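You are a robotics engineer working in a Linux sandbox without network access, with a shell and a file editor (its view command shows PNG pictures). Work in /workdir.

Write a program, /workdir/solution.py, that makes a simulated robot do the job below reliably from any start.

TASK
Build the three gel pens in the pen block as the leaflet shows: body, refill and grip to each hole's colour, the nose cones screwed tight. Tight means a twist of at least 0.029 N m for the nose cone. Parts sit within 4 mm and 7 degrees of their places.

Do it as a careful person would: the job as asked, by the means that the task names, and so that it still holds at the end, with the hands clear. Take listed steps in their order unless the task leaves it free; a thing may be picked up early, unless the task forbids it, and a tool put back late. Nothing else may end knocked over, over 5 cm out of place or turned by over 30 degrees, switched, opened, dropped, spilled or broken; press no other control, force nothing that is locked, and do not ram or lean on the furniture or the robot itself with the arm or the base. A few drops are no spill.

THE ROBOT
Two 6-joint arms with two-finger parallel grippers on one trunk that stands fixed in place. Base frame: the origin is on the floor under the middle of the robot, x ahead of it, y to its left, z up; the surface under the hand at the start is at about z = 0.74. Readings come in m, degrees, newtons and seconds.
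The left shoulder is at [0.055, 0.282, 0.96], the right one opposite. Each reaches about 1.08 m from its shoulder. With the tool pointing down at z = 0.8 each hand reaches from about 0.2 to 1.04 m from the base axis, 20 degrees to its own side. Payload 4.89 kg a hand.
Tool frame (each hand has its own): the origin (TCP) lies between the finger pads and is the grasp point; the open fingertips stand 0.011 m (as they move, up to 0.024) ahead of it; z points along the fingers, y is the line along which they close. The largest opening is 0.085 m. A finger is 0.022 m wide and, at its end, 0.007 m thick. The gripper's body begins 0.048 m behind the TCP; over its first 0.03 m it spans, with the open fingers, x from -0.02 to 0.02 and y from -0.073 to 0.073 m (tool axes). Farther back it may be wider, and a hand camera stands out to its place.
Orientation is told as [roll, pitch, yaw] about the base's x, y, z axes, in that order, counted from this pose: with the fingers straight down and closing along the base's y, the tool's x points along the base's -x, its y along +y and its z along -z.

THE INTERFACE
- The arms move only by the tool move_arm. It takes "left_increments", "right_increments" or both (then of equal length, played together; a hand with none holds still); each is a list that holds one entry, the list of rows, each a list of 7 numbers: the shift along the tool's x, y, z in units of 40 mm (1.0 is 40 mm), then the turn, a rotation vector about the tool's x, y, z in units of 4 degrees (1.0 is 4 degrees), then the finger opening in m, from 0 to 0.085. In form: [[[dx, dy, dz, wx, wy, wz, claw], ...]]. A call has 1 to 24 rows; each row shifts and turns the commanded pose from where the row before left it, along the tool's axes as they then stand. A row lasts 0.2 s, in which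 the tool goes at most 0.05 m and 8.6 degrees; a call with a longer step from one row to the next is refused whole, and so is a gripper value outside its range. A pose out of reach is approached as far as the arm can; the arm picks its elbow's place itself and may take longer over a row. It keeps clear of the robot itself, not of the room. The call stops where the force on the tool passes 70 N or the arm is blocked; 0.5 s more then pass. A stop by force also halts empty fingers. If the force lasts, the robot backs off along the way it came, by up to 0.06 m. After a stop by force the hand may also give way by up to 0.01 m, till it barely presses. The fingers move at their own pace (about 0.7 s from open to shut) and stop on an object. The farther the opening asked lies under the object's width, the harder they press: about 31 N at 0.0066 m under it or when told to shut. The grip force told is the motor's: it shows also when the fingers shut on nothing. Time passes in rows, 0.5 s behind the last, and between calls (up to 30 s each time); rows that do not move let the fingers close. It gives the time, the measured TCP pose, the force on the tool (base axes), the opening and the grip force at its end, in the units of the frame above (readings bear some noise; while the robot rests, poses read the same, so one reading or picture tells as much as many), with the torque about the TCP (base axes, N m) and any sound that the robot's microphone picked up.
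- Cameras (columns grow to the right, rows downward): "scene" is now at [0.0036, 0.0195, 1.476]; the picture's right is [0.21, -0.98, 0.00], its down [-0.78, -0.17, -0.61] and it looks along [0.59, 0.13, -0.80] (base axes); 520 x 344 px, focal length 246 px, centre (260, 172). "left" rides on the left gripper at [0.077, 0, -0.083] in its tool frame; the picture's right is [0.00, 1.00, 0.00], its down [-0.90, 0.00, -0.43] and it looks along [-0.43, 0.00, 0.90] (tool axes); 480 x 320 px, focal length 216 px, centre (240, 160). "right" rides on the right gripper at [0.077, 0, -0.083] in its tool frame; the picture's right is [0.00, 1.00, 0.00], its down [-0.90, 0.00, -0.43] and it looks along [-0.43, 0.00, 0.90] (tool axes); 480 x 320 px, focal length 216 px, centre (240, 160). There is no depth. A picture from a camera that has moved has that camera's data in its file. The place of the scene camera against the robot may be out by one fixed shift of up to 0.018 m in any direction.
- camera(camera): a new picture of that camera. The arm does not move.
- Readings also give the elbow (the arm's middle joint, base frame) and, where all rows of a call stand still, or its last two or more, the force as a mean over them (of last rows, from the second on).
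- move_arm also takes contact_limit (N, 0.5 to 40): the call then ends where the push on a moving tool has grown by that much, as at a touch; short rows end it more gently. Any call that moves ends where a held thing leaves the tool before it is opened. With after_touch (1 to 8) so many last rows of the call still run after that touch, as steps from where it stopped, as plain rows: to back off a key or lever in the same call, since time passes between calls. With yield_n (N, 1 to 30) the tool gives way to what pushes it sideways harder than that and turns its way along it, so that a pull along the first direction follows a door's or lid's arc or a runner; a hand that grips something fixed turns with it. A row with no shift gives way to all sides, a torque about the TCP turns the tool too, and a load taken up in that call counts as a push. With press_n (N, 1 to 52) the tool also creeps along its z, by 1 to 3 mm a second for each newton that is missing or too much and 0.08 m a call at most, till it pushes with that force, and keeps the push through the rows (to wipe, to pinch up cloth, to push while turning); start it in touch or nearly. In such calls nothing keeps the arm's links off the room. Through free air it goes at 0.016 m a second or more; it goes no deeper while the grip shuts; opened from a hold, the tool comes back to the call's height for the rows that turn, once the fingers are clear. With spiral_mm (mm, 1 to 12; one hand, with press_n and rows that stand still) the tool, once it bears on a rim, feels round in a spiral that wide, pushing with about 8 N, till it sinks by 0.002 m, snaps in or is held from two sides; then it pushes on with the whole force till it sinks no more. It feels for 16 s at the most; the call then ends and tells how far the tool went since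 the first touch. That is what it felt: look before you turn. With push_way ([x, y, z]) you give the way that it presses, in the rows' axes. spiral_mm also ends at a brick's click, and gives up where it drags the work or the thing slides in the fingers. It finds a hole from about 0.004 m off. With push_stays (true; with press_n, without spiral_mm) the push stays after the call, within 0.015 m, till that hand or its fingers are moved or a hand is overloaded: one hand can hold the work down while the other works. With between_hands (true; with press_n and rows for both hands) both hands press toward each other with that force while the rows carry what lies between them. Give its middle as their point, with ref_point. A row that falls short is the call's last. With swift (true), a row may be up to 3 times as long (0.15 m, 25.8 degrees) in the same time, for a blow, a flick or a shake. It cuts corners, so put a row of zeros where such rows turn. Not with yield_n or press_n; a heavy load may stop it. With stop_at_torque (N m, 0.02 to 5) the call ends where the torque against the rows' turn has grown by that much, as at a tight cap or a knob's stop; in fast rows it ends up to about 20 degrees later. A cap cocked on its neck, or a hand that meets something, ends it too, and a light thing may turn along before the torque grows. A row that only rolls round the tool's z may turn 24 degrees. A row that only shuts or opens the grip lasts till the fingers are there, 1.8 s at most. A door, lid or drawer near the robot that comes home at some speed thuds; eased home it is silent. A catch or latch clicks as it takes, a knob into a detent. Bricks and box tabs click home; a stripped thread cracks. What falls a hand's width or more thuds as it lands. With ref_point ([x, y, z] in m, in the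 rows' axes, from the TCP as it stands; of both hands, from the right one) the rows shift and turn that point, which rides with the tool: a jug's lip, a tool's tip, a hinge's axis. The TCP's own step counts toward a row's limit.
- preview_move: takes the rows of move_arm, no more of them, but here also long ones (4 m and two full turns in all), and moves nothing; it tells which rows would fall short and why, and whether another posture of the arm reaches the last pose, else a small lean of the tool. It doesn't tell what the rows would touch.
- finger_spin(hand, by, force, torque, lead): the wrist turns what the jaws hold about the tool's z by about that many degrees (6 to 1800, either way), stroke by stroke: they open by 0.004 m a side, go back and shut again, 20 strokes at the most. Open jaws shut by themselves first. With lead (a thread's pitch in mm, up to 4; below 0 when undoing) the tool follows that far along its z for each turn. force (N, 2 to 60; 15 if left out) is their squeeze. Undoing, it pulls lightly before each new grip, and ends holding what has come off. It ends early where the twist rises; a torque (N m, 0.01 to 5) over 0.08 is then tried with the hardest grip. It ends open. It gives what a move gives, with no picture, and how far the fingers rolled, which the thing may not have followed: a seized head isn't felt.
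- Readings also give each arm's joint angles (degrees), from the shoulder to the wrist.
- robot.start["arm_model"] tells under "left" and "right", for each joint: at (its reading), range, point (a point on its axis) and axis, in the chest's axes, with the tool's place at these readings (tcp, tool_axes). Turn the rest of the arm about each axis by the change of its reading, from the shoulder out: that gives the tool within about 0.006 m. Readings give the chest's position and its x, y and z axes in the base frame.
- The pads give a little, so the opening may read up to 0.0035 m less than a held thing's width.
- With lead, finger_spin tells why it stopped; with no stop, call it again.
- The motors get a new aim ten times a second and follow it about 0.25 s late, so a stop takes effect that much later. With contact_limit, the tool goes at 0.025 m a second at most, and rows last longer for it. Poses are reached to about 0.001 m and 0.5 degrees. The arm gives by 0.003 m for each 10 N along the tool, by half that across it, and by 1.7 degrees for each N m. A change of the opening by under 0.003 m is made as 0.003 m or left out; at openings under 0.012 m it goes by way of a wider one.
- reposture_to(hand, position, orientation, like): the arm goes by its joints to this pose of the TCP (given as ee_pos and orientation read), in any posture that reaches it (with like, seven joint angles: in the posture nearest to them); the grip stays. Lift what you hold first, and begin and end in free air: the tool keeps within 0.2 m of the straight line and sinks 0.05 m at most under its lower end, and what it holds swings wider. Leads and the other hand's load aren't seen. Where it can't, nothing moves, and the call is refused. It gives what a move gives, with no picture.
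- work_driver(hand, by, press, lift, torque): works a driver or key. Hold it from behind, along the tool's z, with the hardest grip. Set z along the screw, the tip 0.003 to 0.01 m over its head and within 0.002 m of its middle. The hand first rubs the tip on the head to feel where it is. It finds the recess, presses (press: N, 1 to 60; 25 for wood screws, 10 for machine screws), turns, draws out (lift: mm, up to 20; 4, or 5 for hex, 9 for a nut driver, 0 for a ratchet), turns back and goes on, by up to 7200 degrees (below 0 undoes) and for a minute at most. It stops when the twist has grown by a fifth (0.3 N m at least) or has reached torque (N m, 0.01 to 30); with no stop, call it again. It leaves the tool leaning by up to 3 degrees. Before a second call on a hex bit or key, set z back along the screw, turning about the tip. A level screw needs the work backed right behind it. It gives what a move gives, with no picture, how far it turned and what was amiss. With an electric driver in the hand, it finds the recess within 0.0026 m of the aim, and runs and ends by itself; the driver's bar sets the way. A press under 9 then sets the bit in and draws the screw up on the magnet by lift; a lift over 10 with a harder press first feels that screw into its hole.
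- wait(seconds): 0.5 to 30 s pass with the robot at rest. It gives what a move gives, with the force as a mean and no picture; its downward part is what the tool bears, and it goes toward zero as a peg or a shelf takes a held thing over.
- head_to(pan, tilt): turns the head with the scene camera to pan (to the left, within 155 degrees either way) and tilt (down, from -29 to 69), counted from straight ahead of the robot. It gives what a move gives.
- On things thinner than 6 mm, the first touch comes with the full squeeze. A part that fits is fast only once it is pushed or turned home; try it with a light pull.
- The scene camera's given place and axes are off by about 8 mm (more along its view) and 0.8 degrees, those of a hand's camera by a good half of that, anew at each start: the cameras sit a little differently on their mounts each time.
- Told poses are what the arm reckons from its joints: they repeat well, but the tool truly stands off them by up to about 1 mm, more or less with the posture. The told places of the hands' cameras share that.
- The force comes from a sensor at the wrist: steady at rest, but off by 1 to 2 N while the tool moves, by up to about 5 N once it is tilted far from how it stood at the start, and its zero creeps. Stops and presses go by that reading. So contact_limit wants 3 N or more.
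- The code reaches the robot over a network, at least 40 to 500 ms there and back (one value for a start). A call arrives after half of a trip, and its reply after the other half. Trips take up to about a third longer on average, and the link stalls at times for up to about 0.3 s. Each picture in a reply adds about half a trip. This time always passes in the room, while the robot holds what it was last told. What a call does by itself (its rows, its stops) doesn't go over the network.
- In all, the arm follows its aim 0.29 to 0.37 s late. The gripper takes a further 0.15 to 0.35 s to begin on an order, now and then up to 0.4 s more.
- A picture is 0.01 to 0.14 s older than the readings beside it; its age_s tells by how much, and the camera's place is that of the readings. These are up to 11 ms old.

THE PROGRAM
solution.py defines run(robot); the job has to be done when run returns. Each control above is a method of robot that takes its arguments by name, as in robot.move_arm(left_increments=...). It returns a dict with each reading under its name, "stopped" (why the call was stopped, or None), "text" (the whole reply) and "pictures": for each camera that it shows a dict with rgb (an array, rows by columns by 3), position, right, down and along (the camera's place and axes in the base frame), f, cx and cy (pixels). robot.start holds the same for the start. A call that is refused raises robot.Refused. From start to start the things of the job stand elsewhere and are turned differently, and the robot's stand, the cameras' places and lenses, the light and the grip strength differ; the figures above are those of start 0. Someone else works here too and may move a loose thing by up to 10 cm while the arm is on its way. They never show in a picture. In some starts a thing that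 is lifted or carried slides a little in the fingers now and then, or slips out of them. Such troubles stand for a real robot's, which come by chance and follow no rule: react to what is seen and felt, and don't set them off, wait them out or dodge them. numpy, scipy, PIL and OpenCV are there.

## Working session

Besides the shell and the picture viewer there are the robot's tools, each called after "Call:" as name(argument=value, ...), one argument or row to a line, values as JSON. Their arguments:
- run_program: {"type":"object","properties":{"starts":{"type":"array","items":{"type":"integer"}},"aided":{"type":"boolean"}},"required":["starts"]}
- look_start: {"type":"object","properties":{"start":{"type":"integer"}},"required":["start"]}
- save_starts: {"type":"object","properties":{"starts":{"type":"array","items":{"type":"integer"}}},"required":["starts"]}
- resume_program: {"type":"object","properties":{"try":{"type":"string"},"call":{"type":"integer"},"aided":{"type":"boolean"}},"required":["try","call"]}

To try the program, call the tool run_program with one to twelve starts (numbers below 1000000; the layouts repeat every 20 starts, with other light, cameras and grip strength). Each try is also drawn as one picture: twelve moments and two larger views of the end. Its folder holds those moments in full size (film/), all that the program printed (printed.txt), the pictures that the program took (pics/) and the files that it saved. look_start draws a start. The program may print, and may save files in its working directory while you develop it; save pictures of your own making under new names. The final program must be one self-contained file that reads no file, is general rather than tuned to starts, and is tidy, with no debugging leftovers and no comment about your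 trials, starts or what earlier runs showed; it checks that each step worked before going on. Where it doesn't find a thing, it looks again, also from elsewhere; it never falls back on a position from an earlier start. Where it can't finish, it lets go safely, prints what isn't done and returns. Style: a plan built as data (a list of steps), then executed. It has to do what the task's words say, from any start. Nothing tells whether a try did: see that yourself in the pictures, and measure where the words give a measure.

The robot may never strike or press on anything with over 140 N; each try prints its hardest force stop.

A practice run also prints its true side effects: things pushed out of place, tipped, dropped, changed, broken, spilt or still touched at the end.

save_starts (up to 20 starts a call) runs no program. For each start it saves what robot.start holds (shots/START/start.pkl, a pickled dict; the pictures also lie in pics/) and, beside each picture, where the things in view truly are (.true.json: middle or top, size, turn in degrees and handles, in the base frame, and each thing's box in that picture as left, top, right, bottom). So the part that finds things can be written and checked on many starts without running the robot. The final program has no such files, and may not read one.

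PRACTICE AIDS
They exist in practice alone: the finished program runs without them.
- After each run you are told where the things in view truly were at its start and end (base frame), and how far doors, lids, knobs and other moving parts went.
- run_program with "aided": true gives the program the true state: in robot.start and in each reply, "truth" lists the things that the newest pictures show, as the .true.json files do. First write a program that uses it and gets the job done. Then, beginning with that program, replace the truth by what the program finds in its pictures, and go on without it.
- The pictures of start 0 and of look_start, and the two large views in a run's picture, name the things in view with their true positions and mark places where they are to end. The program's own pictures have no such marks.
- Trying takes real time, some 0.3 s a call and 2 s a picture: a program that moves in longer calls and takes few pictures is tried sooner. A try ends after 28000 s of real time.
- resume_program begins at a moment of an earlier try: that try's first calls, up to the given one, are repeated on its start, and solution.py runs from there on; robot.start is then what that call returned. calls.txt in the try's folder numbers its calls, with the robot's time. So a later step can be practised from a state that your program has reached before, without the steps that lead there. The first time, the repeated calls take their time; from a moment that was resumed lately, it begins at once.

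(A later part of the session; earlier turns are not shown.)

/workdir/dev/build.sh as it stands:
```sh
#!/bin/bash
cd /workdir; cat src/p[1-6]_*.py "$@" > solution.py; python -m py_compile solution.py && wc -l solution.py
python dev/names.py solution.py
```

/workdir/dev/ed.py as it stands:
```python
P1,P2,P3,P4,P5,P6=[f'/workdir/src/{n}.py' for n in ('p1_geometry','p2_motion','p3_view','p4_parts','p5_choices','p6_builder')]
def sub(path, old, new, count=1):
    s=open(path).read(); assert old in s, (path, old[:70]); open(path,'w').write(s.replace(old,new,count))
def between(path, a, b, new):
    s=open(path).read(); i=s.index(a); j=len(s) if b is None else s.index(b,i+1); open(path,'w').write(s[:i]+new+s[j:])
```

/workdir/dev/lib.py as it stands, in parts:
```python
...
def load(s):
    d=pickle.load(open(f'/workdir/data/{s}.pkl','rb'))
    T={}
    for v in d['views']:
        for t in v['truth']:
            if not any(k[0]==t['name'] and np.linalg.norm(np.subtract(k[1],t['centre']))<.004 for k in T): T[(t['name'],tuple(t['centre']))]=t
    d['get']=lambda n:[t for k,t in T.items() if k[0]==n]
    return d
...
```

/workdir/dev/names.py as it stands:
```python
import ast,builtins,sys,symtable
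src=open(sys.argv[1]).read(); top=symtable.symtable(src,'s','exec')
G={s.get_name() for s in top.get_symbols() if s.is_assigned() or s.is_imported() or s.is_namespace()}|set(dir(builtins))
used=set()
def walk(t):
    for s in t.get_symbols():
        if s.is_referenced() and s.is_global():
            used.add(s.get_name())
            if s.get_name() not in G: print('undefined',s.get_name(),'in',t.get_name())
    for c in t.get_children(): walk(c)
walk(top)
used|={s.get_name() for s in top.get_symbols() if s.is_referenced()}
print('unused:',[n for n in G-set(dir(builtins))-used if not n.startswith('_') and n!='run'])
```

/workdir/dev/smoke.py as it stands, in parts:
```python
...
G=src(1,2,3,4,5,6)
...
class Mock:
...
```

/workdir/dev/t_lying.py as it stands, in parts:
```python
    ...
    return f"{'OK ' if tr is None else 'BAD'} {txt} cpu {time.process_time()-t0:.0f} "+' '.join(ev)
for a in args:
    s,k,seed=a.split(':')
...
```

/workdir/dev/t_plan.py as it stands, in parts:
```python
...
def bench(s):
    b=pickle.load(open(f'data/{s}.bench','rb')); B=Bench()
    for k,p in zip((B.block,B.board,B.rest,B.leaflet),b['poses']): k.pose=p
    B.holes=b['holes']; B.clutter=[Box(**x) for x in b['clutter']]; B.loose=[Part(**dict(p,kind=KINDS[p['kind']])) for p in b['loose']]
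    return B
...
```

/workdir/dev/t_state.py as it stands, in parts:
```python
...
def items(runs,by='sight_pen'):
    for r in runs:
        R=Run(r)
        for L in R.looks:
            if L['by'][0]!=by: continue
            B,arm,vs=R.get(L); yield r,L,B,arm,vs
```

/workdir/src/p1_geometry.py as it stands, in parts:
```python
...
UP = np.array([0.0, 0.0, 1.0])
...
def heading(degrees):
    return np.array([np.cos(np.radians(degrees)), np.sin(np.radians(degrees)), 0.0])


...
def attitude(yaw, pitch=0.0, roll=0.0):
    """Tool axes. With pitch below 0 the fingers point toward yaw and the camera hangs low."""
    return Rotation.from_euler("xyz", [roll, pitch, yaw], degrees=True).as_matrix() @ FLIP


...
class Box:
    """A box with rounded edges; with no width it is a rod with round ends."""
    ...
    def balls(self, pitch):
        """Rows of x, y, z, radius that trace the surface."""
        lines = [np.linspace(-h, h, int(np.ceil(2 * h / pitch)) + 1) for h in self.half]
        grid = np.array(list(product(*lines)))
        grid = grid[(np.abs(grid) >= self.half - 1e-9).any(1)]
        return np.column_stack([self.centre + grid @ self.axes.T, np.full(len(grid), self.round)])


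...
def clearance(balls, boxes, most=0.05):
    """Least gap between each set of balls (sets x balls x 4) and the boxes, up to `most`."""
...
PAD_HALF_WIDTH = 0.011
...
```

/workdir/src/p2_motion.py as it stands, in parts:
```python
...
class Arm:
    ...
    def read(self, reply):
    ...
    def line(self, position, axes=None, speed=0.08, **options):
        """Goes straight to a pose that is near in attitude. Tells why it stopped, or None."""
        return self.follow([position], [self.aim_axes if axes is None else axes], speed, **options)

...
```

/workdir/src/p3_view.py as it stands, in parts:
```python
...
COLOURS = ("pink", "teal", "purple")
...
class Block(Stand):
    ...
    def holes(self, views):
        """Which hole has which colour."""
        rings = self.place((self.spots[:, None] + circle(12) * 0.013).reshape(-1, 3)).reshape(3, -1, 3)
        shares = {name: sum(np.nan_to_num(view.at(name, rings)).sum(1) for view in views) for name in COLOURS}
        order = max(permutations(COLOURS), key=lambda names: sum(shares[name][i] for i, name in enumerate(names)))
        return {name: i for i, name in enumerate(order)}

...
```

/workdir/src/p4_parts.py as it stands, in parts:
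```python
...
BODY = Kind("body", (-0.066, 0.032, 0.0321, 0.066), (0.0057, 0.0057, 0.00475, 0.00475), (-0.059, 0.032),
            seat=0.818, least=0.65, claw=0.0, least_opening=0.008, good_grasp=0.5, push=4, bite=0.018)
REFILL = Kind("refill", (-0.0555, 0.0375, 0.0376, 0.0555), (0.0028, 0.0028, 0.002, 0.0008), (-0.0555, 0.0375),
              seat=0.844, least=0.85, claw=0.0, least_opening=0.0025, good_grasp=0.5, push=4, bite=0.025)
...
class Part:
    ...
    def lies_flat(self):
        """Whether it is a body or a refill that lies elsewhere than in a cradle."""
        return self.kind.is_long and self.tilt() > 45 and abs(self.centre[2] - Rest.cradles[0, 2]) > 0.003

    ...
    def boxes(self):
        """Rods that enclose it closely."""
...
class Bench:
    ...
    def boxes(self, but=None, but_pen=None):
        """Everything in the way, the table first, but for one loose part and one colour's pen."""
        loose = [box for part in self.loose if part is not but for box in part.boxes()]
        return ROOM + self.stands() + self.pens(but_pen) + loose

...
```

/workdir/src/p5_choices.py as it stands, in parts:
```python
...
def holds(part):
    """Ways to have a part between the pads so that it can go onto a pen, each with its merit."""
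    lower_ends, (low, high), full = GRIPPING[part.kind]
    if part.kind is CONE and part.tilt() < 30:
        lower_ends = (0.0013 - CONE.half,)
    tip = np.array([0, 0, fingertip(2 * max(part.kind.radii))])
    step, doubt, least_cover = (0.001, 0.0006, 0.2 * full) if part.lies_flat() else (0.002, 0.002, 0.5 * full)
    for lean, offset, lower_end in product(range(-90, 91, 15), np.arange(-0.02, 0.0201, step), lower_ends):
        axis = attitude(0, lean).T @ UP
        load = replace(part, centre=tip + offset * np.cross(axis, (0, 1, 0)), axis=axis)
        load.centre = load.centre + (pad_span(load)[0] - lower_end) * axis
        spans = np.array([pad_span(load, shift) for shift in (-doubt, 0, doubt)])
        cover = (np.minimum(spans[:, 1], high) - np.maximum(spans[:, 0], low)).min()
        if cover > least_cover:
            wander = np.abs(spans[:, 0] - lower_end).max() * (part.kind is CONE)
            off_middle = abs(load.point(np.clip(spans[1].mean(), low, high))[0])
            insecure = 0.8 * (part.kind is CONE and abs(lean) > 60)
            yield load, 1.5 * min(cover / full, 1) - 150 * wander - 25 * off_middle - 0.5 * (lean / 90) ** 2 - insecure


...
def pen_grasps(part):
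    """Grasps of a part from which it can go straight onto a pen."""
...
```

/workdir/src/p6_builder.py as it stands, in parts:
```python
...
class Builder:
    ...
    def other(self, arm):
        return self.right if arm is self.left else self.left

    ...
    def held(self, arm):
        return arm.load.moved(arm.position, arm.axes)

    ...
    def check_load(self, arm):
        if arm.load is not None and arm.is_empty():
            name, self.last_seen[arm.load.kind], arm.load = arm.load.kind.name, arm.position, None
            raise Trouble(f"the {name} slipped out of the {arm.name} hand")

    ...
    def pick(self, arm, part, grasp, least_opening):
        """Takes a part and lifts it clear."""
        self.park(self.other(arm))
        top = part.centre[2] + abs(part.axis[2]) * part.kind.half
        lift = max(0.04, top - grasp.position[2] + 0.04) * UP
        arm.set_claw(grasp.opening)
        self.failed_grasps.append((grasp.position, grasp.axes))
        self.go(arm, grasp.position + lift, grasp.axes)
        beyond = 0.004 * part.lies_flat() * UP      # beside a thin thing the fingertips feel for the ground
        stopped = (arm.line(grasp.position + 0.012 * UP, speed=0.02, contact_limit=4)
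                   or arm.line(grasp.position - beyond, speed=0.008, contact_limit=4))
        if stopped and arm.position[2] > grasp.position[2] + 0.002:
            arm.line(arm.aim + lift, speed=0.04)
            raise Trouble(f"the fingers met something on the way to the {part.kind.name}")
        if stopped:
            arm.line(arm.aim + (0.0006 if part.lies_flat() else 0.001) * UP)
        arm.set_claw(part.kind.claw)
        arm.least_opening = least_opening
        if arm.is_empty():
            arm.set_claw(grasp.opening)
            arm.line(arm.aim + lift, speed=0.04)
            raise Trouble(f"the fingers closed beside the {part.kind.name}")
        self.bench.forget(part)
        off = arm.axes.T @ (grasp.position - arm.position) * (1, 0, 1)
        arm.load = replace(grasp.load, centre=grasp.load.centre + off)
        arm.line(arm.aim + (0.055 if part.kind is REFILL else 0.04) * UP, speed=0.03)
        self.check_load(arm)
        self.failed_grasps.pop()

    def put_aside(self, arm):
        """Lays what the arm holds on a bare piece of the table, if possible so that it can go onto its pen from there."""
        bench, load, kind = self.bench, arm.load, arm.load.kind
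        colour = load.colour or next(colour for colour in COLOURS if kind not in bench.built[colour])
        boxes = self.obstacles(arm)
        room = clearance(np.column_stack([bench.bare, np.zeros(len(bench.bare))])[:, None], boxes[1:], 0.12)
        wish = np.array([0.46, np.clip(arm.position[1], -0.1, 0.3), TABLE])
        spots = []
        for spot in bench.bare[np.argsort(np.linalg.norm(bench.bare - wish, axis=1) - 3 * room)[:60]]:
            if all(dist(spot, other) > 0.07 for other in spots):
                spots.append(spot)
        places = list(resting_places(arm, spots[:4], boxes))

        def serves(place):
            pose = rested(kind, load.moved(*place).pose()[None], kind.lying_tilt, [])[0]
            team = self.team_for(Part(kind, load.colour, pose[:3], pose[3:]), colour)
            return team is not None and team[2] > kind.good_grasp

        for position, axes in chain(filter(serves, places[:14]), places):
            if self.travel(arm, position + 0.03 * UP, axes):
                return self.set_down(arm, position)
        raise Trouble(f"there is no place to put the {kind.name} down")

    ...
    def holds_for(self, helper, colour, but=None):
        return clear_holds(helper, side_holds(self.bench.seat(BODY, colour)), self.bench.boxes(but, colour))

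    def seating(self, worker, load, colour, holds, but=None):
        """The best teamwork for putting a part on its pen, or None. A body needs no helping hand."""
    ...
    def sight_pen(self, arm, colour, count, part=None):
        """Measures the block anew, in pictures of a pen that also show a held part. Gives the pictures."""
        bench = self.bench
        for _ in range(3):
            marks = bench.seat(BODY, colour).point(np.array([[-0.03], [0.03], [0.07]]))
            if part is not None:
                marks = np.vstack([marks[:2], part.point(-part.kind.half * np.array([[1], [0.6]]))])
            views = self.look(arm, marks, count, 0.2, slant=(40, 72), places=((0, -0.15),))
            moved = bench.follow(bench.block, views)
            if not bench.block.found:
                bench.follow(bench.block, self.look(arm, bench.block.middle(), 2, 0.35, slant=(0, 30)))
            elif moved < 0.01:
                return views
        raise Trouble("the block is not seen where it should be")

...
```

```bash
cd /workdir; kill 8890; sleep 2; cat /tmp/ly0; export OMP_NUM_THREADS=1 OPENBLAS_NUM_THREADS=1; cat > /tmp/why2.py <<'EOF'
import sys; sys.argv=sys.argv[:1]
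exec(open('/workdir/dev/smoke.py').read())
for s in (21,26,35,28):
    b=pickle.load(open(f'/workdir/data/{s}.bench','rb')); r=Mock(load(s)['start']); G['_S'][0]=G['_Spy'](r); B=G['Builder'](r); K=B.bench
    for k,p in zip((K.block,K.board,K.rest,K.leaflet),b['poses']): k.pose=p
    K.holes=b['holes']; K.clutter=[Box(**c) for c in b['clutter']]; K.leaflet.seen_close=True
    for c in COLOURS: K.built[c]=[BODY]
    p=Part(REFILL,'pink',np.array([.45,0,.7428]),heading(0)); print(s,K.block.pose*[1000,1000,57.3])
    t=time.time(); gs=pen_grasps(p); print(len(gs),time.time()-t)
    H={}
    for l,m in holds(p):
        key=round(np.degrees(np.arctan2(l.axis[0],-l.axis[2])))
        if key not in H or m>H[key][1]: H[key]=l,m
    for c in COLOURS:
      for arm in (B.left,B.right):
        hs=B.holds_for(B.other(arm),c)
        print(' ',K.holes[c],arm.name[0],len(hs),{k:(lambda t:t and round(float(t.merit),1))(B.seating(arm,l,c,hs)) for k,(l,m) in H.items() if abs(k)>=45})
EOF
python /tmp/why2.py
```

```text
BAD 21 0 r 0 [463, -6, 743] hd 80 cpu 346 r-90m2.4g2.3 aside r-90m2.5g2.3 aside r-90m2.5g2.3 aside r-90m2.5g2.3 aside !oes not come to lie well r-90m2.5g2.3 aside r-90m2.
BAD 35 0 r 0 [616, 159, 743] hd 10 cpu 323 l90m2.5g2.3 aside l-90m2.5g2.3 aside r-90m2.5g2.3 aside r-90m2.5g2.3 aside !oes not come to lie well r-90m2.5g2.3 aside r-90m2.
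OK  20 1 n 0 [553, -128, 755] hd -157 cpu 18 r165m2.0g3.2 aside r-45m1.7g3.5
OK  21 1 n 0 [556, -63, 755] hd -74 cpu 20 r-132m1.2g0.3 aside r-45m1.7g3.5
OK  22 1 n 2 [544, 63, 745] hd -178 cpu 12 r180m2.7g3.9 aside l-60m1.5g3.3
OK  23 0 b 0 [495, 230, 746] hd -92 cpu 27 l-90m2.9g3.9 aside r-30m1.5g3.3
OK  23 1 n 0 [589, -72, 755] hd 88 cpu 14 r-103m3.0g3.2 aside r-45m1.7g3.5
OK  24 1 g 2 [533, 91, 747] hd -22 cpu 10 r-75m2.2g2.0
OK  25 1 g 1 [556, 28, 747] hd -79 cpu 11 r-75m2.2g2.0
OK  28 0 b 1 [598, 113, 787] hd 119 cpu 6 r45m1.3g2.0
OK  30 0 r 0 [467, 55, 743] hd -26 cpu 14 r-90m2.4g2.3 aside r-75m0.7g0.9
xargs: python: terminated by signal 15
21 [545.  143.9  55.4]
3600 0.616408109664917
  2 l 1 {-90: None, -75: None, -60: None, -45: None, 45: None, 60: None, 75: None, 90: None}
  2 r 96 {-90: None, -75: None, -60: 1.7, -45: 2.0, 45: 2.0, 60: 1.4, 75: None, 90: None}
  1 l 4 {-90: None, -75: 1.5, -60: 1.6, -45: 1.8, 45: None, 60: 1.1, 75: 1.1, 90: None}
  1 r 23 {-90: None, -75: 1.1, -60: 1.8, -45: 2.0, 45: 2.0, 60: 1.6, 75: None, 90: None}
  0 l 91 {-90: None, -75: 1.5, -60: 2.0, -45: 2.0, 45: 2.0, 60: 2.0, 75: 1.1, 90: None}
  0 r 100 {-90: None, -75: 1.9, -60: 1.9, -45: 1.9, 45: 1.9, 60: 2.0, 75: 1.5, 90: None}
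26 [589.9 144.1  76.4]
3600 0.30698347091674805
  0 l 93 {-90: None, -75: 1.9, -60: 2.0, -45: 2.0, 45: 2.0, 60: 1.5, 75: 1.1, 90: None}
  0 r 84 {-90: None, -75: 2.0, -60: 2.0, -45: 2.0, 45: 2.0, 60: 2.0, 75: 1.6, 90: None}
  1 l 0 {-90: None, -75: None, -60: None, -45: None, 45: None, 60: None, 75: None, 90: None}
  1 r 16 {-90: None, -75: 1.0, -60: 1.8, -45: 2.0, 45: 2.0, 60: 1.7, 75: None, 90: None}
  2 l 0 {-90: None, -75: None, -60: None, -45: None, 45: None, 60: None, 75: None, 90: None}
  2 r 110 {-90: None, -75: 1.1, -60: 1.6, -45: 2.0, 45: 2.0, 60: 1.7, 75: 0.3, 90: None}
35 [515.1 142.   96.5]
3600 0.39043378829956055
  2 l 0 {-90: None, -75: None, -60: None, -45: None, 45: None, 60: None, 75: None, 90: None}
  2 r 111 {-90: None, -75: 1.3, -60: 1.7, -45: 2.0, 45: 2.0, 60: 1.5, 75: None, 90: None}
  1 l 2 {-90: None, -75: 0.3, -60: 1.5, -45: 1.7, 45: None, 60: 1.0, 75: 0.1, 90: None}
  1 r 18 {-90: None, -75: 1.1, -60: 1.7, -45: 2.0, 45: 2.0, 60: 1.5, 75: None, 90: None}
  0 l 101 {-90: None, -75: 1.2, -60: 2.0, -45: 2.0, 45: 2.0, 60: 2.0, 75: 1.3, 90: None}
  0 r 86 {-90: None, -75: 1.7, -60: 2.0, -45: 2.0, 45: 2.0, 60: 2.0, 75: 1.4, 90: 0.6}
28 [610. 132.  49.]
3600 0.41481614112854004
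  2 l 1 {-90: None, -75: None, -60: None, -45: None, 45: None, 60: None, 75: None, 90: None}
  2 r 88 {-90: None, -75: None, -60: 1.6, -45: 2.0, 45: 2.0, 60: 1.5, 75: None, 90: None}
  1 l 9 {-90: None, -75: 1.9, -60: 2.0, -45: 2.0, 45: 1.9, 60: 1.7, 75: 1.3, 90: None}
  1 r 26 {-90: None, -75: 1.2, -60: 1.8, -45: 2.0, 45: 2.0, 60: 1.7, 75: None, 90: None}
  0 l 107 {-90: None, -75: 1.9, -60: 2.0, -45: 2.0, 45: 2.0, 60: 1.7, 75: 1.3, 90: None}
  0 r 104 {-90: None, -75: 2.0, -60: 2.0, -45: 2.0, 45: 2.0, 60: 2.0, 75: 1.6, 90: 1.4}
```

```bash
cd /workdir; python - <<'EOF'
exec(open('/workdir/dev/ed.py').read())
between(P5,'''    step, doubt, least_cover =''','''        load.centre = load.centre + (pad''','''    offsets, doubt, least_cover = np.arange(-0.02, 0.0201, 0.002), 0.002, 0.5 * full
    if part.lies_flat():    # the pads' lowest corner passes the axis only as far as the ground allows
        offsets, doubt, least_cover = max(part.kind.radii) - np.array([0.0007, 0.0017]), 0.0, 0.003
    for lean, offset, lower_end in product(range(-90, 91, 15), offsets, lower_ends):
        axis = attitude(0, lean).T @ UP
        if part.lies_flat():
            offset = np.sign(axis[0]) * (PAD_HALF_WIDTH * abs(axis[2]) - offset)
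        load = replace(part, centre=tip + offset * np.cross(axis, (0, 1, 0)), axis=axis)
''')
s=open(P4).read().replace("good_grasp=0.5","good_grasp=0.2"); open(P4,'w').write(s)
EOF
dev/build.sh; export OMP_NUM_THREADS=1 OPENBLAS_NUM_THREADS=1; time (echo 21:1:0 26:1:0 28:0:0 35:1:0 23:0:0 30:1:0 $(for s in $(seq 20 39); do echo $s:0:1 $s:1:1; done) | timeout 560 xargs -P2 -n2 python -W ignore dev/t_lying.py 2>&1 | sort > /tmp/ly0); grep -c OK /tmp/ly0; grep BAD /tmp/ly0; grep OK /tmp/ly0 | sed -E 's/.* ([br]) .*cpu /\1/' | tr '\n' ';'
```

```text
2027 solution.py
unused: []
42
BAD 23 1 b 0 [586, 205, 746] hd 179 cpu 24 !e body cannot be reached !e body cannot be reached
BAD 30 1 b 2 [522, 138, 787] hd 162 cpu 402 l105m2.4g3.3 aside !ace to put the body down aside !no body is to be found aside
BAD 34 1 r 2 [619, 37, 753] hd 99 cpu 22 !refill cannot be reached !refill cannot be reached
b16 l-90m2.8g3.9 aside l75m1.9g1.9;r15 r-90m2.2g2.3 aside r-60m0.7g0.7;r17 r-90m2.4g2.3 aside r-60m0.7g0.7;b11 l-90m2.6g3.9 aside l75m1.9g1.9;r6 r-60m0.7g0.7;b3 l90m2.2g1.9;r9 r-75m0.6g0.6;b4 l75m1.9g1.9;r20 r-90m1.7g2.3 aside r-75m0.9g1.7;b13 l75m1.9g1.9;r11 r-75m0.9g1.7;b3 l90m2.2g1.9;r5 r-75m0.9g1.7;r19 r-90m1.6g-1.2 aside r-60m0.7g0.7;b3 l75m1.5g0.5;r7 r75m0.9g1.7;b18 l-90m2.9g3.9 aside l75m1.9g1.9;r5 l-75m0.9g1.7;b5 r45m1.3g1.8;b22 r-90m2.9g3.7 aside r-30m1.4g1.8;r15 r-90m2.3g2.3 aside r90m2.2g1.7;b3 l75m1.9g1.9;r5 r-75m0.9g1.7;r18 r-90m2.4g2.3 aside r-75m0.9g1.7;b19 l-90m2.1g3.9 aside l-30m1.4g1.8;r6 r-75m0.9g1.7;b5 l75m1.9g1.9;r26 l-60m0.7g0.7;b5 l75m1.9g1.9;r6 r-75m0.9g1.7;b5 l75m1.9g1.9;r20 l90m2.5g2.3 aside r-60m0.7g0.7;b6 l-30m1.4g1.8;r5 l-60m0.7g0.7;b11 l-90m2.8g3.0 aside l75m1.9g1.9;r6 r-75m0.9g1.7;b4 l90m2.2g1.9;r18 r90m1.9g2.3 aside r-75m0.9g1.7;b3 l90m2.2g1.9;r4 l90m2.2g1.7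;b12 l-75m2.7g2.9 aside l75m1.9g1.9;r8 r-75m0.9g1.7;
real	9m20.020s
user	7m56.706s
sys	0m12.616s
```

```bash
cd /workdir; export OMP_NUM_THREADS=1 OPENBLAS_NUM_THREADS=1; sed 's/^for a in args:/def _dbg(self,arm,p,a,boxes=None):\n    if arm.load is not None:\n        bx=self.obstacles(arm); print("start",arm.aim*1000,np.array(arm.room(arm.aim[None],arm.aim_axes[None],arm.opening,bx,arm.load)).ravel()*[1000,1],np.degrees(arm.q),"end",p*1000,np.array(arm.room(p[None],a[None],arm.opening,bx,arm.load)).ravel()*[1000,1],np.degrees(arm.chain.inverse(p[None],a[None])[0]),[(i,round(float(clearance(self.held(arm).balls()[None],[b])[0])*1000)) for i,b in enumerate(bx) if clearance(self.held(arm).balls()[None],[b])[0]<.01],file=sys.stderr); raise SystemExit\n    return _tr(self,arm,p,a,boxes)\n_tr=G["Builder"].travel; G["Builder"].travel=_dbg\nfor a in args:/' dev/t_lying.py > /tmp/tl.py; timeout 300 python -W ignore /tmp/tl.py 30:0:1
```

```text
start [584.5 117.7 844.5] [ 1.5 54.9] [ 17.2  32.5  90.6 108.1  90.1  -0.5] end [348.6  -4.8 797.5] [31.  35.1] [[ 46.4  26.1 112.7 129.7 102.  -52.6]] [(33, 1), (34, 8)]
```

```bash
cd /workdir; python - <<'EOF'
exec(open('/workdir/dev/ed.py').read())
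sub(P6,'''        arm.line(arm.aim + (0.055 if part.kind is REFILL else 0.04) * UP, speed=0.03)
        self.check_load(arm)
''','''        for _ in range(3):
            arm.line(arm.aim + (0.055 if part.kind is REFILL else 0.04) * UP, speed=0.03)
            self.check_load(arm)
            if clearance(self.held(arm).balls()[None], self.bench.boxes())[0] > 0.006:
                break
''')
sub(P6,"chain(filter(serves, places[:14]), places):","chain(filter(serves, places[:14]), places[::3]):")
EOF
dev/build.sh; export OMP_NUM_THREADS=1 OPENBLAS_NUM_THREADS=1; timeout 200 python -W ignore dev/t_lying.py 30:0:1 & timeout 300 python -W ignore dev/smoke.py 24 27; wait; dev/build.sh dev/debug.py /tmp/drop_a.py
```

```text
2030 solution.py
unused: []
OK  30 1 b 2 [522, 138, 787] hd 162 cpu 20 l105m2.4g3.3 aside l75m1.9g1.9
24 t 2031 calls 595 pics 139 cpu 116 aside n aside n aside n | All three pens are built.
27 t 2008 calls 591 pics 133 cpu 126 aside n aside n | All three pens are built.
2147 solution.py
unused: []
```

Call:
run_program(
  starts=[40,41,42,45,46,47,48,49,50,51],
  aided=true,
)

```text
start 40: the program ran to its end; ended at 3656 s after 1158 calls; force stops 0; side effects: none; picture: runs/030_start40/film.png
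truly, at the start (base frame, m): pen block middle [0.488, 0.163, 0.761], turned -112.0 degrees; gel pen body middle [0.537, 0.38, 0.766], turned -162.0 degrees; gel refill middle [0.608, -0.149, 0.808], turned 94.0 degrees; pen grip middle [0.603, -0.022, 0.754], turned 124.0 degrees; gel pen body middle [0.579, 0.394, 0.766], turned -162.0 degrees; gel refill middle [0.601, -0.059, 0.808], turned 94.0 degrees; pen grip middle [0.574, -0.059, 0.764], turned 90.0 degrees; gel pen body middle [0.494, 0.367, 0.766], turned -162.0 degrees; gel refill middle [0.605, -0.104, 0.808], turned 94.0 degrees; pen grip middle [0.56, -0.199, 0.746], turned -11.0 degrees; nose cone middle [0.526, -0.037, 0.755], turned 128.0 degrees; nose cone middle [0.53, -0.11, 0.755], turned -178.0 degrees; nose cone middle [0.573, -0.123, 0.755], turned -53.0 degrees; folded purple t-shirt middle [0.73, -0.329, 0.771], turned -89.0 degrees; folded purple t-shirt middle [0.74, -0.325, 0.75], turned -91.0 degrees; gel pen leaflet middle [0.779, 0.237, 0.873], turned -101.0 degrees
truly, at the end (base frame, m): pen block middle [0.492, 0.163, 0.761], turned -114.0 degrees; gel pen body middle [0.515, 0.213, 0.818], turned 112.0 degrees; pen grip middle [0.514, 0.213, 0.864], turned 34.0 degrees; gel pen body middle [0.492, 0.163, 0.818], turned 126.0 degrees; pen grip middle [0.492, 0.164, 0.864], turned -128.0 degrees; gel pen body middle [0.47, 0.113, 0.818], turned 86.0 degrees; pen grip middle [0.47, 0.113, 0.864], turned -172.0 degrees; nose cone middle [0.515, 0.213, 0.889], turned 155.0 degrees; nose cone middle [0.492, 0.163, 0.889], turned -10.0 degrees; pen rest middle [0.537, 0.38, 0.752], turned -72.0 degrees
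11 troubles; All three pens are built. ; last: screw pink

start 41: the program ran to its end; ended at 2859 s after 963 calls; force stops 0; side effects: none; picture: runs/030_start41/film.png
truly, at the start (base frame, m): pen block middle [0.545, 0.144, 0.761], turned -125.0 degrees; gel pen body middle [0.541, 0.402, 0.766], turned -153.0 degrees; gel refill middle [0.596, -0.125, 0.808], turned 94.0 degrees; pen grip middle [0.629, -0.085, 0.754], turned 114.0 degrees; gel pen body middle [0.582, 0.423, 0.766], turned -153.0 degrees; gel refill middle [0.591, -0.036, 0.808], turned 94.0 degrees; pen grip middle [0.529, -0.138, 0.764], turned 141.0 degrees; gel pen body middle [0.501, 0.382, 0.766], turned -153.0 degrees; gel refill middle [0.593, -0.081, 0.808], turned 94.0 degrees; pen grip middle [0.564, -0.088, 0.764], turned 124.0 degrees; nose cone middle [0.562, -0.131, 0.755], turned -15.0 degrees; nose cone middle [0.537, -0.024, 0.755], turned -25.0 degrees; nose cone middle [0.497, -0.017, 0.755], turned -105.0 degrees; gel pen leaflet middle [0.771, 0.131, 0.873], turned -93.0 degrees; folded purple t-shirt middle [0.73, -0.329, 0.771], turned -89.0 degrees; folded purple t-shirt middle [0.74, -0.325, 0.75], turned -91.0 degrees
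truly, at the end (base frame, m): pen block middle [0.543, 0.142, 0.761], turned -124.0 degrees; gel pen body middle [0.574, 0.187, 0.818], turned -114.0 degrees; pen grip middle [0.574, 0.187, 0.864], turned -178.0 degrees; gel pen body middle [0.542, 0.142, 0.818], turned 4.0 degrees; pen grip middle [0.543, 0.143, 0.864], turned 147.0 degrees; gel pen body middle [0.512, 0.097, 0.818], turned -27.0 degrees; pen grip middle [0.512, 0.097, 0.864], turned 128.0 degrees; nose cone middle [0.512, 0.097, 0.889], turned -52.0 degrees; nose cone middle [0.542, 0.142, 0.889], turned -175.0 degrees; nose cone middle [0.574, 0.187, 0.889], turned -142.0 degrees; pen rest middle [0.542, 0.403, 0.752], turned -63.0 degrees
3 troubles; All three pens are built. ; last: screw purple

start 42: the program ran to its end; ended at 2759 s after 889 calls; force stops 0; side effects: none; picture: runs/030_start42/film.png
truly, at the start (base frame, m): pen block middle [0.529, 0.193, 0.761], turned 117.0 degrees; gel pen body middle [0.534, 0.408, 0.766], turned -176.0 degrees; gel refill middle [0.599, -0.074, 0.808], turned 92.0 degrees; pen grip middle [0.629, -0.095, 0.754], turned 164.0 degrees; gel pen body middle [0.579, 0.411, 0.766], turned -176.0 degrees; gel refill middle [0.596, 0.015, 0.808], turned 92.0 degrees; pen grip middle [0.573, 0.03, 0.764], turned -97.0 degrees; gel pen body middle [0.489, 0.406, 0.766], turned -176.0 degrees; gel refill middle [0.597, -0.03, 0.808], turned 92.0 degrees; pen grip middle [0.564, -0.001, 0.764], turned -78.0 degrees; nose cone middle [0.524, -0.119, 0.745], turned -29.0 degrees; nose cone middle [0.513, -0.008, 0.755], turned 31.0 degrees; nose cone middle [0.465, -0.023, 0.745], turned 97.0 degrees; folded purple t-shirt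 middle [0.73, -0.28, 0.771], turned -89.0 degrees; folded purple t-shirt middle [0.74, -0.276, 0.75], turned -91.0 degrees; pen rest middle [0.534, 0.409, 0.752], turned -86.0 degrees
truly, at the end (base frame, m): pen block middle [0.601, 0.192, 0.761], turned 113.0 degrees; gel pen body middle [0.621, 0.142, 0.818], turned -15.0 degrees; pen grip middle [0.621, 0.142, 0.864], turned -52.0 degrees; gel pen body middle [0.6, 0.192, 0.818], turned -123.0 degrees; pen grip middle [0.601, 0.192, 0.864], turned -159.0 degrees; gel pen body middle [0.58, 0.242, 0.818], turned 16.0 degrees; pen grip middle [0.58, 0.242, 0.864], turned 70.0 degrees; nose cone middle [0.58, 0.242, 0.889], turned -170.0 degrees; nose cone middle [0.621, 0.142, 0.889], turned 129.0 degrees; nose cone middle [0.6, 0.192, 0.889], turned 68.0 degrees; pen rest middle [0.534, 0.409, 0.752], turned -86.0 degrees
5 troubles; All three pens are built. ; last: screw purple

start 45: the program ran to its end; ended at 3397 s after 1073 calls; force stops 0; side effects: none; picture: runs/030_start45/film.png
truly, at the start (base frame, m): pen block middle [0.535, 0.168, 0.761], turned 132.0 degrees; gel pen body middle [0.603, 0.4, 0.766], turned 162.0 degrees; gel refill middle [0.646, -0.142, 0.808], turned 84.0 degrees; pen grip middle [0.621, -0.11, 0.764], turned -129.0 degrees; gel pen body middle [0.646, 0.386, 0.766], turned 162.0 degrees; gel refill middle [0.656, -0.052, 0.808], turned 84.0 degrees; pen grip middle [0.532, -0.03, 0.754], turned -59.0 degrees; gel pen body middle [0.56, 0.414, 0.766], turned 162.0 degrees; gel refill middle [0.651, -0.097, 0.808], turned 84.0 degrees; pen grip middle [0.601, -0.018, 0.764], turned -51.0 degrees; nose cone middle [0.599, -0.077, 0.755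], turned -33.0 degrees; nose cone middle [0.639, -0.208, 0.745], turned -130.0 degrees; nose cone middle [0.598, -0.177, 0.749], turned 165.0 degrees; folded purple t-shirt middle [0.78, -0.33, 0.771], turned -89.0 degrees; folded purple t-shirt middle [0.79, -0.326, 0.75], turned -91.0 degrees; pen rest middle [0.603, 0.4, 0.752], turned -108.0 degrees
truly, at the end (base frame, m): pen block middle [0.532, 0.168, 0.761], turned 132.0 degrees; gel pen body middle [0.569, 0.128, 0.818], turned 16.0 degrees; pen grip middle [0.569, 0.128, 0.864], turned -105.0 degrees; gel pen body middle [0.532, 0.169, 0.818], turned -120.0 degrees; pen grip middle [0.532, 0.169, 0.864], turned -71.0 degrees; gel pen body middle [0.495, 0.209, 0.818], turned 117.0 degrees; pen grip middle [0.495, 0.209, 0.864], turned -7.0 degrees; nose cone middle [0.569, 0.128, 0.889], turned 116.0 degrees; nose cone middle [0.495, 0.209, 0.889], turned -16.0 degrees; nose cone middle [0.532, 0.169, 0.889], turned -157.0 degrees; pen rest middle [0.603, 0.4, 0.752], turned -108.0 degrees
4 troubles; All three pens are built. ; last: screw purple

start 46: the program ran to its end; ended at 3729 s after 1205 calls; force stops 0; side effects: none; picture: runs/030_start46/film.png
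truly, at the start (base frame, m): pen block middle [0.59, 0.144, 0.761], turned 76.0 degrees; gel pen body middle [0.54, 0.358, 0.766], turned 156.0 degrees; gel refill middle [0.602, -0.104, 0.808], turned 93.0 degrees; pen grip middle [0.517, 0.009, 0.764], turned -122.0 degrees; gel pen body middle [0.581, 0.34, 0.766], turned 156.0 degrees; gel refill middle [0.598, -0.014, 0.808], turned 93.0 degrees; pen grip middle [0.626, -0.07, 0.754], turned -35.0 degrees; gel pen body middle [0.499, 0.376, 0.766], turned 156.0 degrees; gel refill middle [0.6, -0.059, 0.808], turned 93.0 degrees; pen grip middle [0.498, -0.166, 0.746], turned -174.0 degrees; nose cone middle [0.624, -0.03, 0.75], turned 93.0 degrees; nose cone middle [0.457, -0.056, 0.745], turned -20.0 degrees; nose cone middle [0.561, -0.144, 0.75], turned 155.0 degrees; pen rest middle [0.54, 0.359, 0.752], turned -114.0 degrees; gel pen leaflet middle [0.785, 0.059, 0.873], turned -96.0 degrees; purple t-shirt middle [0.723, 0.589, 0.773], its own corners (two of the hem, then the upper outer ends) [[0.708, 0.545, 0.741], [0.704, 0.6, 0.741], [0.704, 0.688, 0.741], [0.775, 0.544, 0.741]], the middle of its top edge [0.725, 0.619, 0.797], 19% lying open
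truly, at the end (base frame, m): pen block middle [0.591, 0.147, 0.761], turned 77.0 degrees; gel pen body middle [0.579, 0.093, 0.818], turned -154.0 degrees; pen grip middle [0.578, 0.092, 0.864], turned -81.0 degrees; gel pen body middle [0.59, 0.146, 0.818], turned -8.0 degrees; pen grip middle [0.59, 0.147, 0.864], turned 38.0 degrees; gel pen body middle [0.604, 0.2, 0.818], turned -120.0 degrees; pen grip middle [0.604, 0.199, 0.864], turned 19.0 degrees; nose cone middle [0.59, 0.146, 0.889], turned 179.0 degrees; nose cone middle [0.604, 0.2, 0.889], turned -121.0 degrees; nose cone middle [0.579, 0.093, 0.889], turned 133.0 degrees; pen rest middle [0.54, 0.359, 0.752], turned -114.0 degrees
5 troubles; All three pens are built. ; last: screw teal

start 47: the program ran to its end; ended at 3175 s after 915 calls; force stops 0; side effects: none; picture: runs/030_start47/film.png
truly, at the start (base frame, m): pen block middle [0.647, 0.173, 0.761], turned 48.0 degrees; gel pen body middle [0.589, 0.384, 0.766], turned 171.0 degrees; gel refill middle [0.707, -0.093, 0.808], turned 85.0 degrees; pen grip middle [0.609, 0.061, 0.746], turned 173.0 degrees; gel pen body middle [0.633, 0.377, 0.766], turned 171.0 degrees; gel refill middle [0.715, -0.003, 0.808], turned 85.0 degrees; pen grip middle [0.623, -0.133, 0.746], turned -3.0 degrees; gel pen body middle [0.545, 0.392, 0.766], turned 171.0 degrees; gel refill middle [0.711, -0.048, 0.808], turned 85.0 degrees; pen grip middle [0.609, -0.072, 0.764], turned 0.0 degrees; nose cone middle [0.69, 0.016, 0.755], turned -169.0 degrees; nose cone middle [0.58, -0.046, 0.745], turned -136.0 degrees; nose cone middle [0.66, 0.04, 0.75], turned 175.0 degrees; pen rest middle [0.589, 0.385, 0.752], turned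 -99.0 degrees; pen parts board middle [0.661, -0.044, 0.76], turned -95.0 degrees; folded purple t-shirt middle [0.83, -0.28, 0.771], turned -89.0 degrees
truly, at the end (base frame, m): pen block middle [0.647, 0.173, 0.761], turned 48.0 degrees; gel pen body middle [0.611, 0.133, 0.818], turned -3.0 degrees; pen grip middle [0.611, 0.132, 0.864], turned 72.0 degrees; gel pen body middle [0.647, 0.174, 0.818], turned -113.0 degrees; pen grip middle [0.648, 0.174, 0.864], turned 66.0 degrees; gel pen body middle [0.684, 0.214, 0.818], turned -155.0 degrees; pen grip middle [0.684, 0.214, 0.864], turned 150.0 degrees; nose cone middle [0.684, 0.214, 0.889], turned -124.0 degrees; nose cone middle [0.647, 0.174, 0.889], turned 57.0 degrees; nose cone middle [0.611, 0.133, 0.889], turned 87.0 degrees; pen rest middle [0.589, 0.385, 0.752], turned -99.0 degrees
5 troubles; All three pens are built. ; last: screw purple

start 48: the program ran to its end; ended at 2944 s after 972 calls; force stops 0; side effects: none; picture: runs/030_start48/film.png
truly, at the start (base frame, m): pen block middle [0.61, 0.132, 0.761], turned -131.0 degrees; gel pen body middle [0.602, 0.4, 0.766], turned -178.0 degrees; gel refill middle [0.648, -0.113, 0.808], turned 91.0 degrees; pen grip middle [0.68, -0.093, 0.754], turned -124.0 degrees; gel pen body middle [0.647, 0.402, 0.766], turned -178.0 degrees; gel refill middle [0.646, -0.023, 0.808], turned 91.0 degrees; pen grip middle [0.592, -0.141, 0.764], turned 158.0 degrees; gel pen body middle [0.557, 0.398, 0.766], turned -178.0 degrees; gel refill middle [0.647, -0.068, 0.808], turned 91.0 degrees; pen grip middle [0.672, 0.008, 0.754], turned -160.0 degrees; nose cone middle [0.628, 0.015, 0.745], turned -100.0 degrees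; nose cone middle [0.508, -0.044, 0.745], turned 3.0 degrees; nose cone middle [0.524, 0.017, 0.745], turned -100.0 degrees; folded purple t-shirt middle [0.78, -0.33, 0.771], turned -89.0 degrees; folded purple t-shirt middle [0.79, -0.326, 0.75], turned -91.0 degrees; pen parts board middle [0.597, -0.069, 0.76], turned -89.0 degrees
truly, at the end (base frame, m): pen block middle [0.61, 0.132, 0.761], turned -131.0 degrees; gel pen body middle [0.646, 0.173, 0.818], turned -118.0 degrees; pen grip middle [0.646, 0.174, 0.864], turned -111.0 degrees; gel pen body middle [0.61, 0.132, 0.818], turned 178.0 degrees; pen grip middle [0.61, 0.133, 0.864], turned 143.0 degrees; gel pen body middle [0.574, 0.09, 0.818], turned -2.0 degrees; pen grip middle [0.574, 0.09, 0.864], turned 137.0 degrees; nose cone middle [0.61, 0.132, 0.889], turned 170.0 degrees; nose cone middle [0.646, 0.173, 0.889], turned 82.0 degrees; nose cone middle [0.574, 0.09, 0.889], turned 34.0 degrees; pen rest middle [0.603, 0.4, 0.752], turned -88.0 degrees
3 troubles; All three pens are built. ; last: screw purple

start 49: the program ran to its end; ended at 2908 s after 931 calls; force stops 0; side effects: none; picture: runs/030_start49/film.png
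truly, at the start (base frame, m): pen block middle [0.607, 0.14, 0.761], turned -168.0 degrees; gel pen body middle [0.625, 0.372, 0.766], turned -170.0 degrees; gel refill middle [0.716, -0.13, 0.808], turned 91.0 degrees; pen grip middle [0.576, -0.073, 0.746], turned -83.0 degrees; gel pen body middle [0.669, 0.38, 0.766], turned -170.0 degrees; gel refill middle [0.714, -0.04, 0.808], turned 91.0 degrees; pen grip middle [0.678, -0.119, 0.764], turned -102.0 degrees; gel pen body middle [0.58, 0.364, 0.766], turned -170.0 degrees; gel refill middle [0.715, -0.085, 0.808], turned 91.0 degrees; pen grip middle [0.742, -0.092, 0.754], turned -10.0 degrees; nose cone middle [0.659, -0.012, 0.755], turned 117.0 degrees; nose cone middle [0.733, -0.002, 0.745], turned 41.0 degrees; nose cone middle [0.631, -0.179, 0.745], turned 45.0 degrees; pen rest middle [0.625, 0.372, 0.752], turned -80.0 degrees; gel pen leaflet middle [0.919, 0.176, 0.873], turned -73.0 degrees; folded purple t-shirt middle [0.83, -0.329, 0.771], turned -89.0 degrees
truly, at the end (base frame, m): pen block middle [0.607, 0.14, 0.761], turned -168.0 degrees; gel pen body middle [0.661, 0.151, 0.818], turned -19.0 degrees; pen grip middle [0.661, 0.151, 0.864], turned 117.0 degrees; gel pen body middle [0.608, 0.14, 0.818], turned -5.0 degrees; pen grip middle [0.608, 0.139, 0.864], turned -77.0 degrees; gel pen body middle [0.554, 0.129, 0.818], turned -5.0 degrees; pen grip middle [0.554, 0.128, 0.864], turned -7.0 degrees; nose cone middle [0.661, 0.151, 0.889], turned -38.0 degrees; nose cone middle [0.608, 0.14, 0.889], turned 170.0 degrees; nose cone middle [0.554, 0.129, 0.889], turned 15.0 degrees; pen rest middle [0.625, 0.372, 0.752], turned -80.0 degrees
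4 troubles; All three pens are built. ; last: screw purple

start 50: the program ran to its end; ended at 6514 s after 2092 calls; force stops 0; side effects: none; picture: runs/030_start50/film.png
truly, at the start (base frame, m): pen block middle [0.511, 0.121, 0.761], turned -52.0 degrees; gel pen body middle [0.486, 0.375, 0.766], turned -147.0 degrees; gel refill middle [0.6, -0.125, 0.808], turned 90.0 degrees; pen grip middle [0.563, -0.104, 0.764], turned 33.0 degrees; gel pen body middle [0.524, 0.4, 0.766], turned -147.0 degrees; gel refill middle [0.6, -0.035, 0.808], turned 90.0 degrees; pen grip middle [0.56, -0.017, 0.764], turned -21.0 degrees; gel pen body middle [0.448, 0.351, 0.766], turned -147.0 degrees; gel refill middle [0.6, -0.08, 0.808], turned 90.0 degrees; pen grip middle [0.63, -0.118, 0.754], turned -52.0 degrees; nose cone middle [0.531, -0.053, 0.755], turned -79.0 degrees; nose cone middle [0.584, -0.195, 0.745], turned -147.0 degrees; nose cone middle [0.51, -0.057, 0.756], turned 73.0 degrees; gel pen leaflet middle [0.783, 0.227, 0.873], turned -98.0 degrees; pen rest middle [0.486, 0.375, 0.752], turned -57.0 degrees; pen parts board middle [0.55, -0.08, 0.76], turned -90.0 degrees
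truly, at the end (base frame, m): pen block middle [0.514, 0.143, 0.761], turned -40.0 degrees; gel pen body middle [0.472, 0.179, 0.818], turned -132.0 degrees; pen grip middle [0.472, 0.179, 0.864], turned 124.0 degrees; gel pen body middle [0.514, 0.143, 0.818], turned -93.0 degrees; gel refill middle [0.514, 0.143, 0.843], turned -121.0 degrees; pen grip middle [0.514, 0.143, 0.864], turned -104.0 degrees; gel pen body middle [0.556, 0.108, 0.818], turned -146.0 degrees; pen grip middle [0.557, 0.108, 0.864], turned -118.0 degrees; nose cone middle [0.472, 0.179, 0.889], turned -92.0 degrees; nose cone middle [0.557, 0.108, 0.889], turned 77.0 degrees; pen rest middle [0.486, 0.376, 0.752], turned -57.0 degrees
16 troubles; Not done: put a nose cone on the teal pen; screw the teal pen's nose cone tight ; last: mount nose cone teal

start 51: the program ran to its end; ended at 3064 s after 949 calls; force stops 0; side effects: none; picture: runs/030_start51/film.png
truly, at the start (base frame, m): pen block middle [0.59, 0.068, 0.761], turned -170.0 degrees; gel pen body middle [0.567, 0.295, 0.766], turned 141.0 degrees; gel refill middle [0.64, -0.26, 0.808], turned 82.0 degrees; pen grip middle [0.613, -0.306, 0.746], turned 173.0 degrees; gel pen body middle [0.602, 0.267, 0.766], turned 141.0 degrees; gel refill middle [0.653, -0.171, 0.808], turned 82.0 degrees; pen grip middle [0.572, -0.275, 0.764], turned 178.0 degrees; gel pen body middle [0.532, 0.323, 0.766], turned 141.0 degrees; gel refill middle [0.647, -0.216, 0.808], turned 82.0 degrees; pen grip middle [0.576, -0.188, 0.756], turned 117.0 degrees; nose cone middle [0.58, -0.232, 0.755], turned 148.0 degrees; nose cone middle [0.537, -0.113, 0.745], turned -54.0 degrees; nose cone middle [0.613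, -0.157, 0.755], turned -146.0 degrees; pen rest middle [0.567, 0.295, 0.752], turned -129.0 degrees; pen parts board middle [0.597, -0.209, 0.76], turned -98.0 degrees; folded purple t-shirt middle [0.78, -0.43, 0.771], turned -89.0 degrees
truly, at the end (base frame, m): pen block middle [0.588, 0.069, 0.761], turned -170.0 degrees; gel pen body middle [0.642, 0.079, 0.818], turned 158.0 degrees; pen grip middle [0.642, 0.079, 0.864], turned 67.0 degrees; gel pen body middle [0.588, 0.069, 0.818], turned -9.0 degrees; pen grip middle [0.589, 0.069, 0.864], turned 116.0 degrees; gel pen body middle [0.534, 0.059, 0.818], turned -17.0 degrees; pen grip middle [0.535, 0.058, 0.864], turned -99.0 degrees; nose cone middle [0.642, 0.079, 0.889], turned 176.0 degrees; nose cone middle [0.535, 0.059, 0.889], turned -35.0 degrees; nose cone middle [0.588, 0.069, 0.889], turned 139.0 degrees; pen rest middle [0.568, 0.295, 0.752], turned -129.0 degrees; pen parts board middle [0.597, -0.209, 0.76], turned -98.0 degrees
4 troubles; All three pens are built. ; last: screw purple
```

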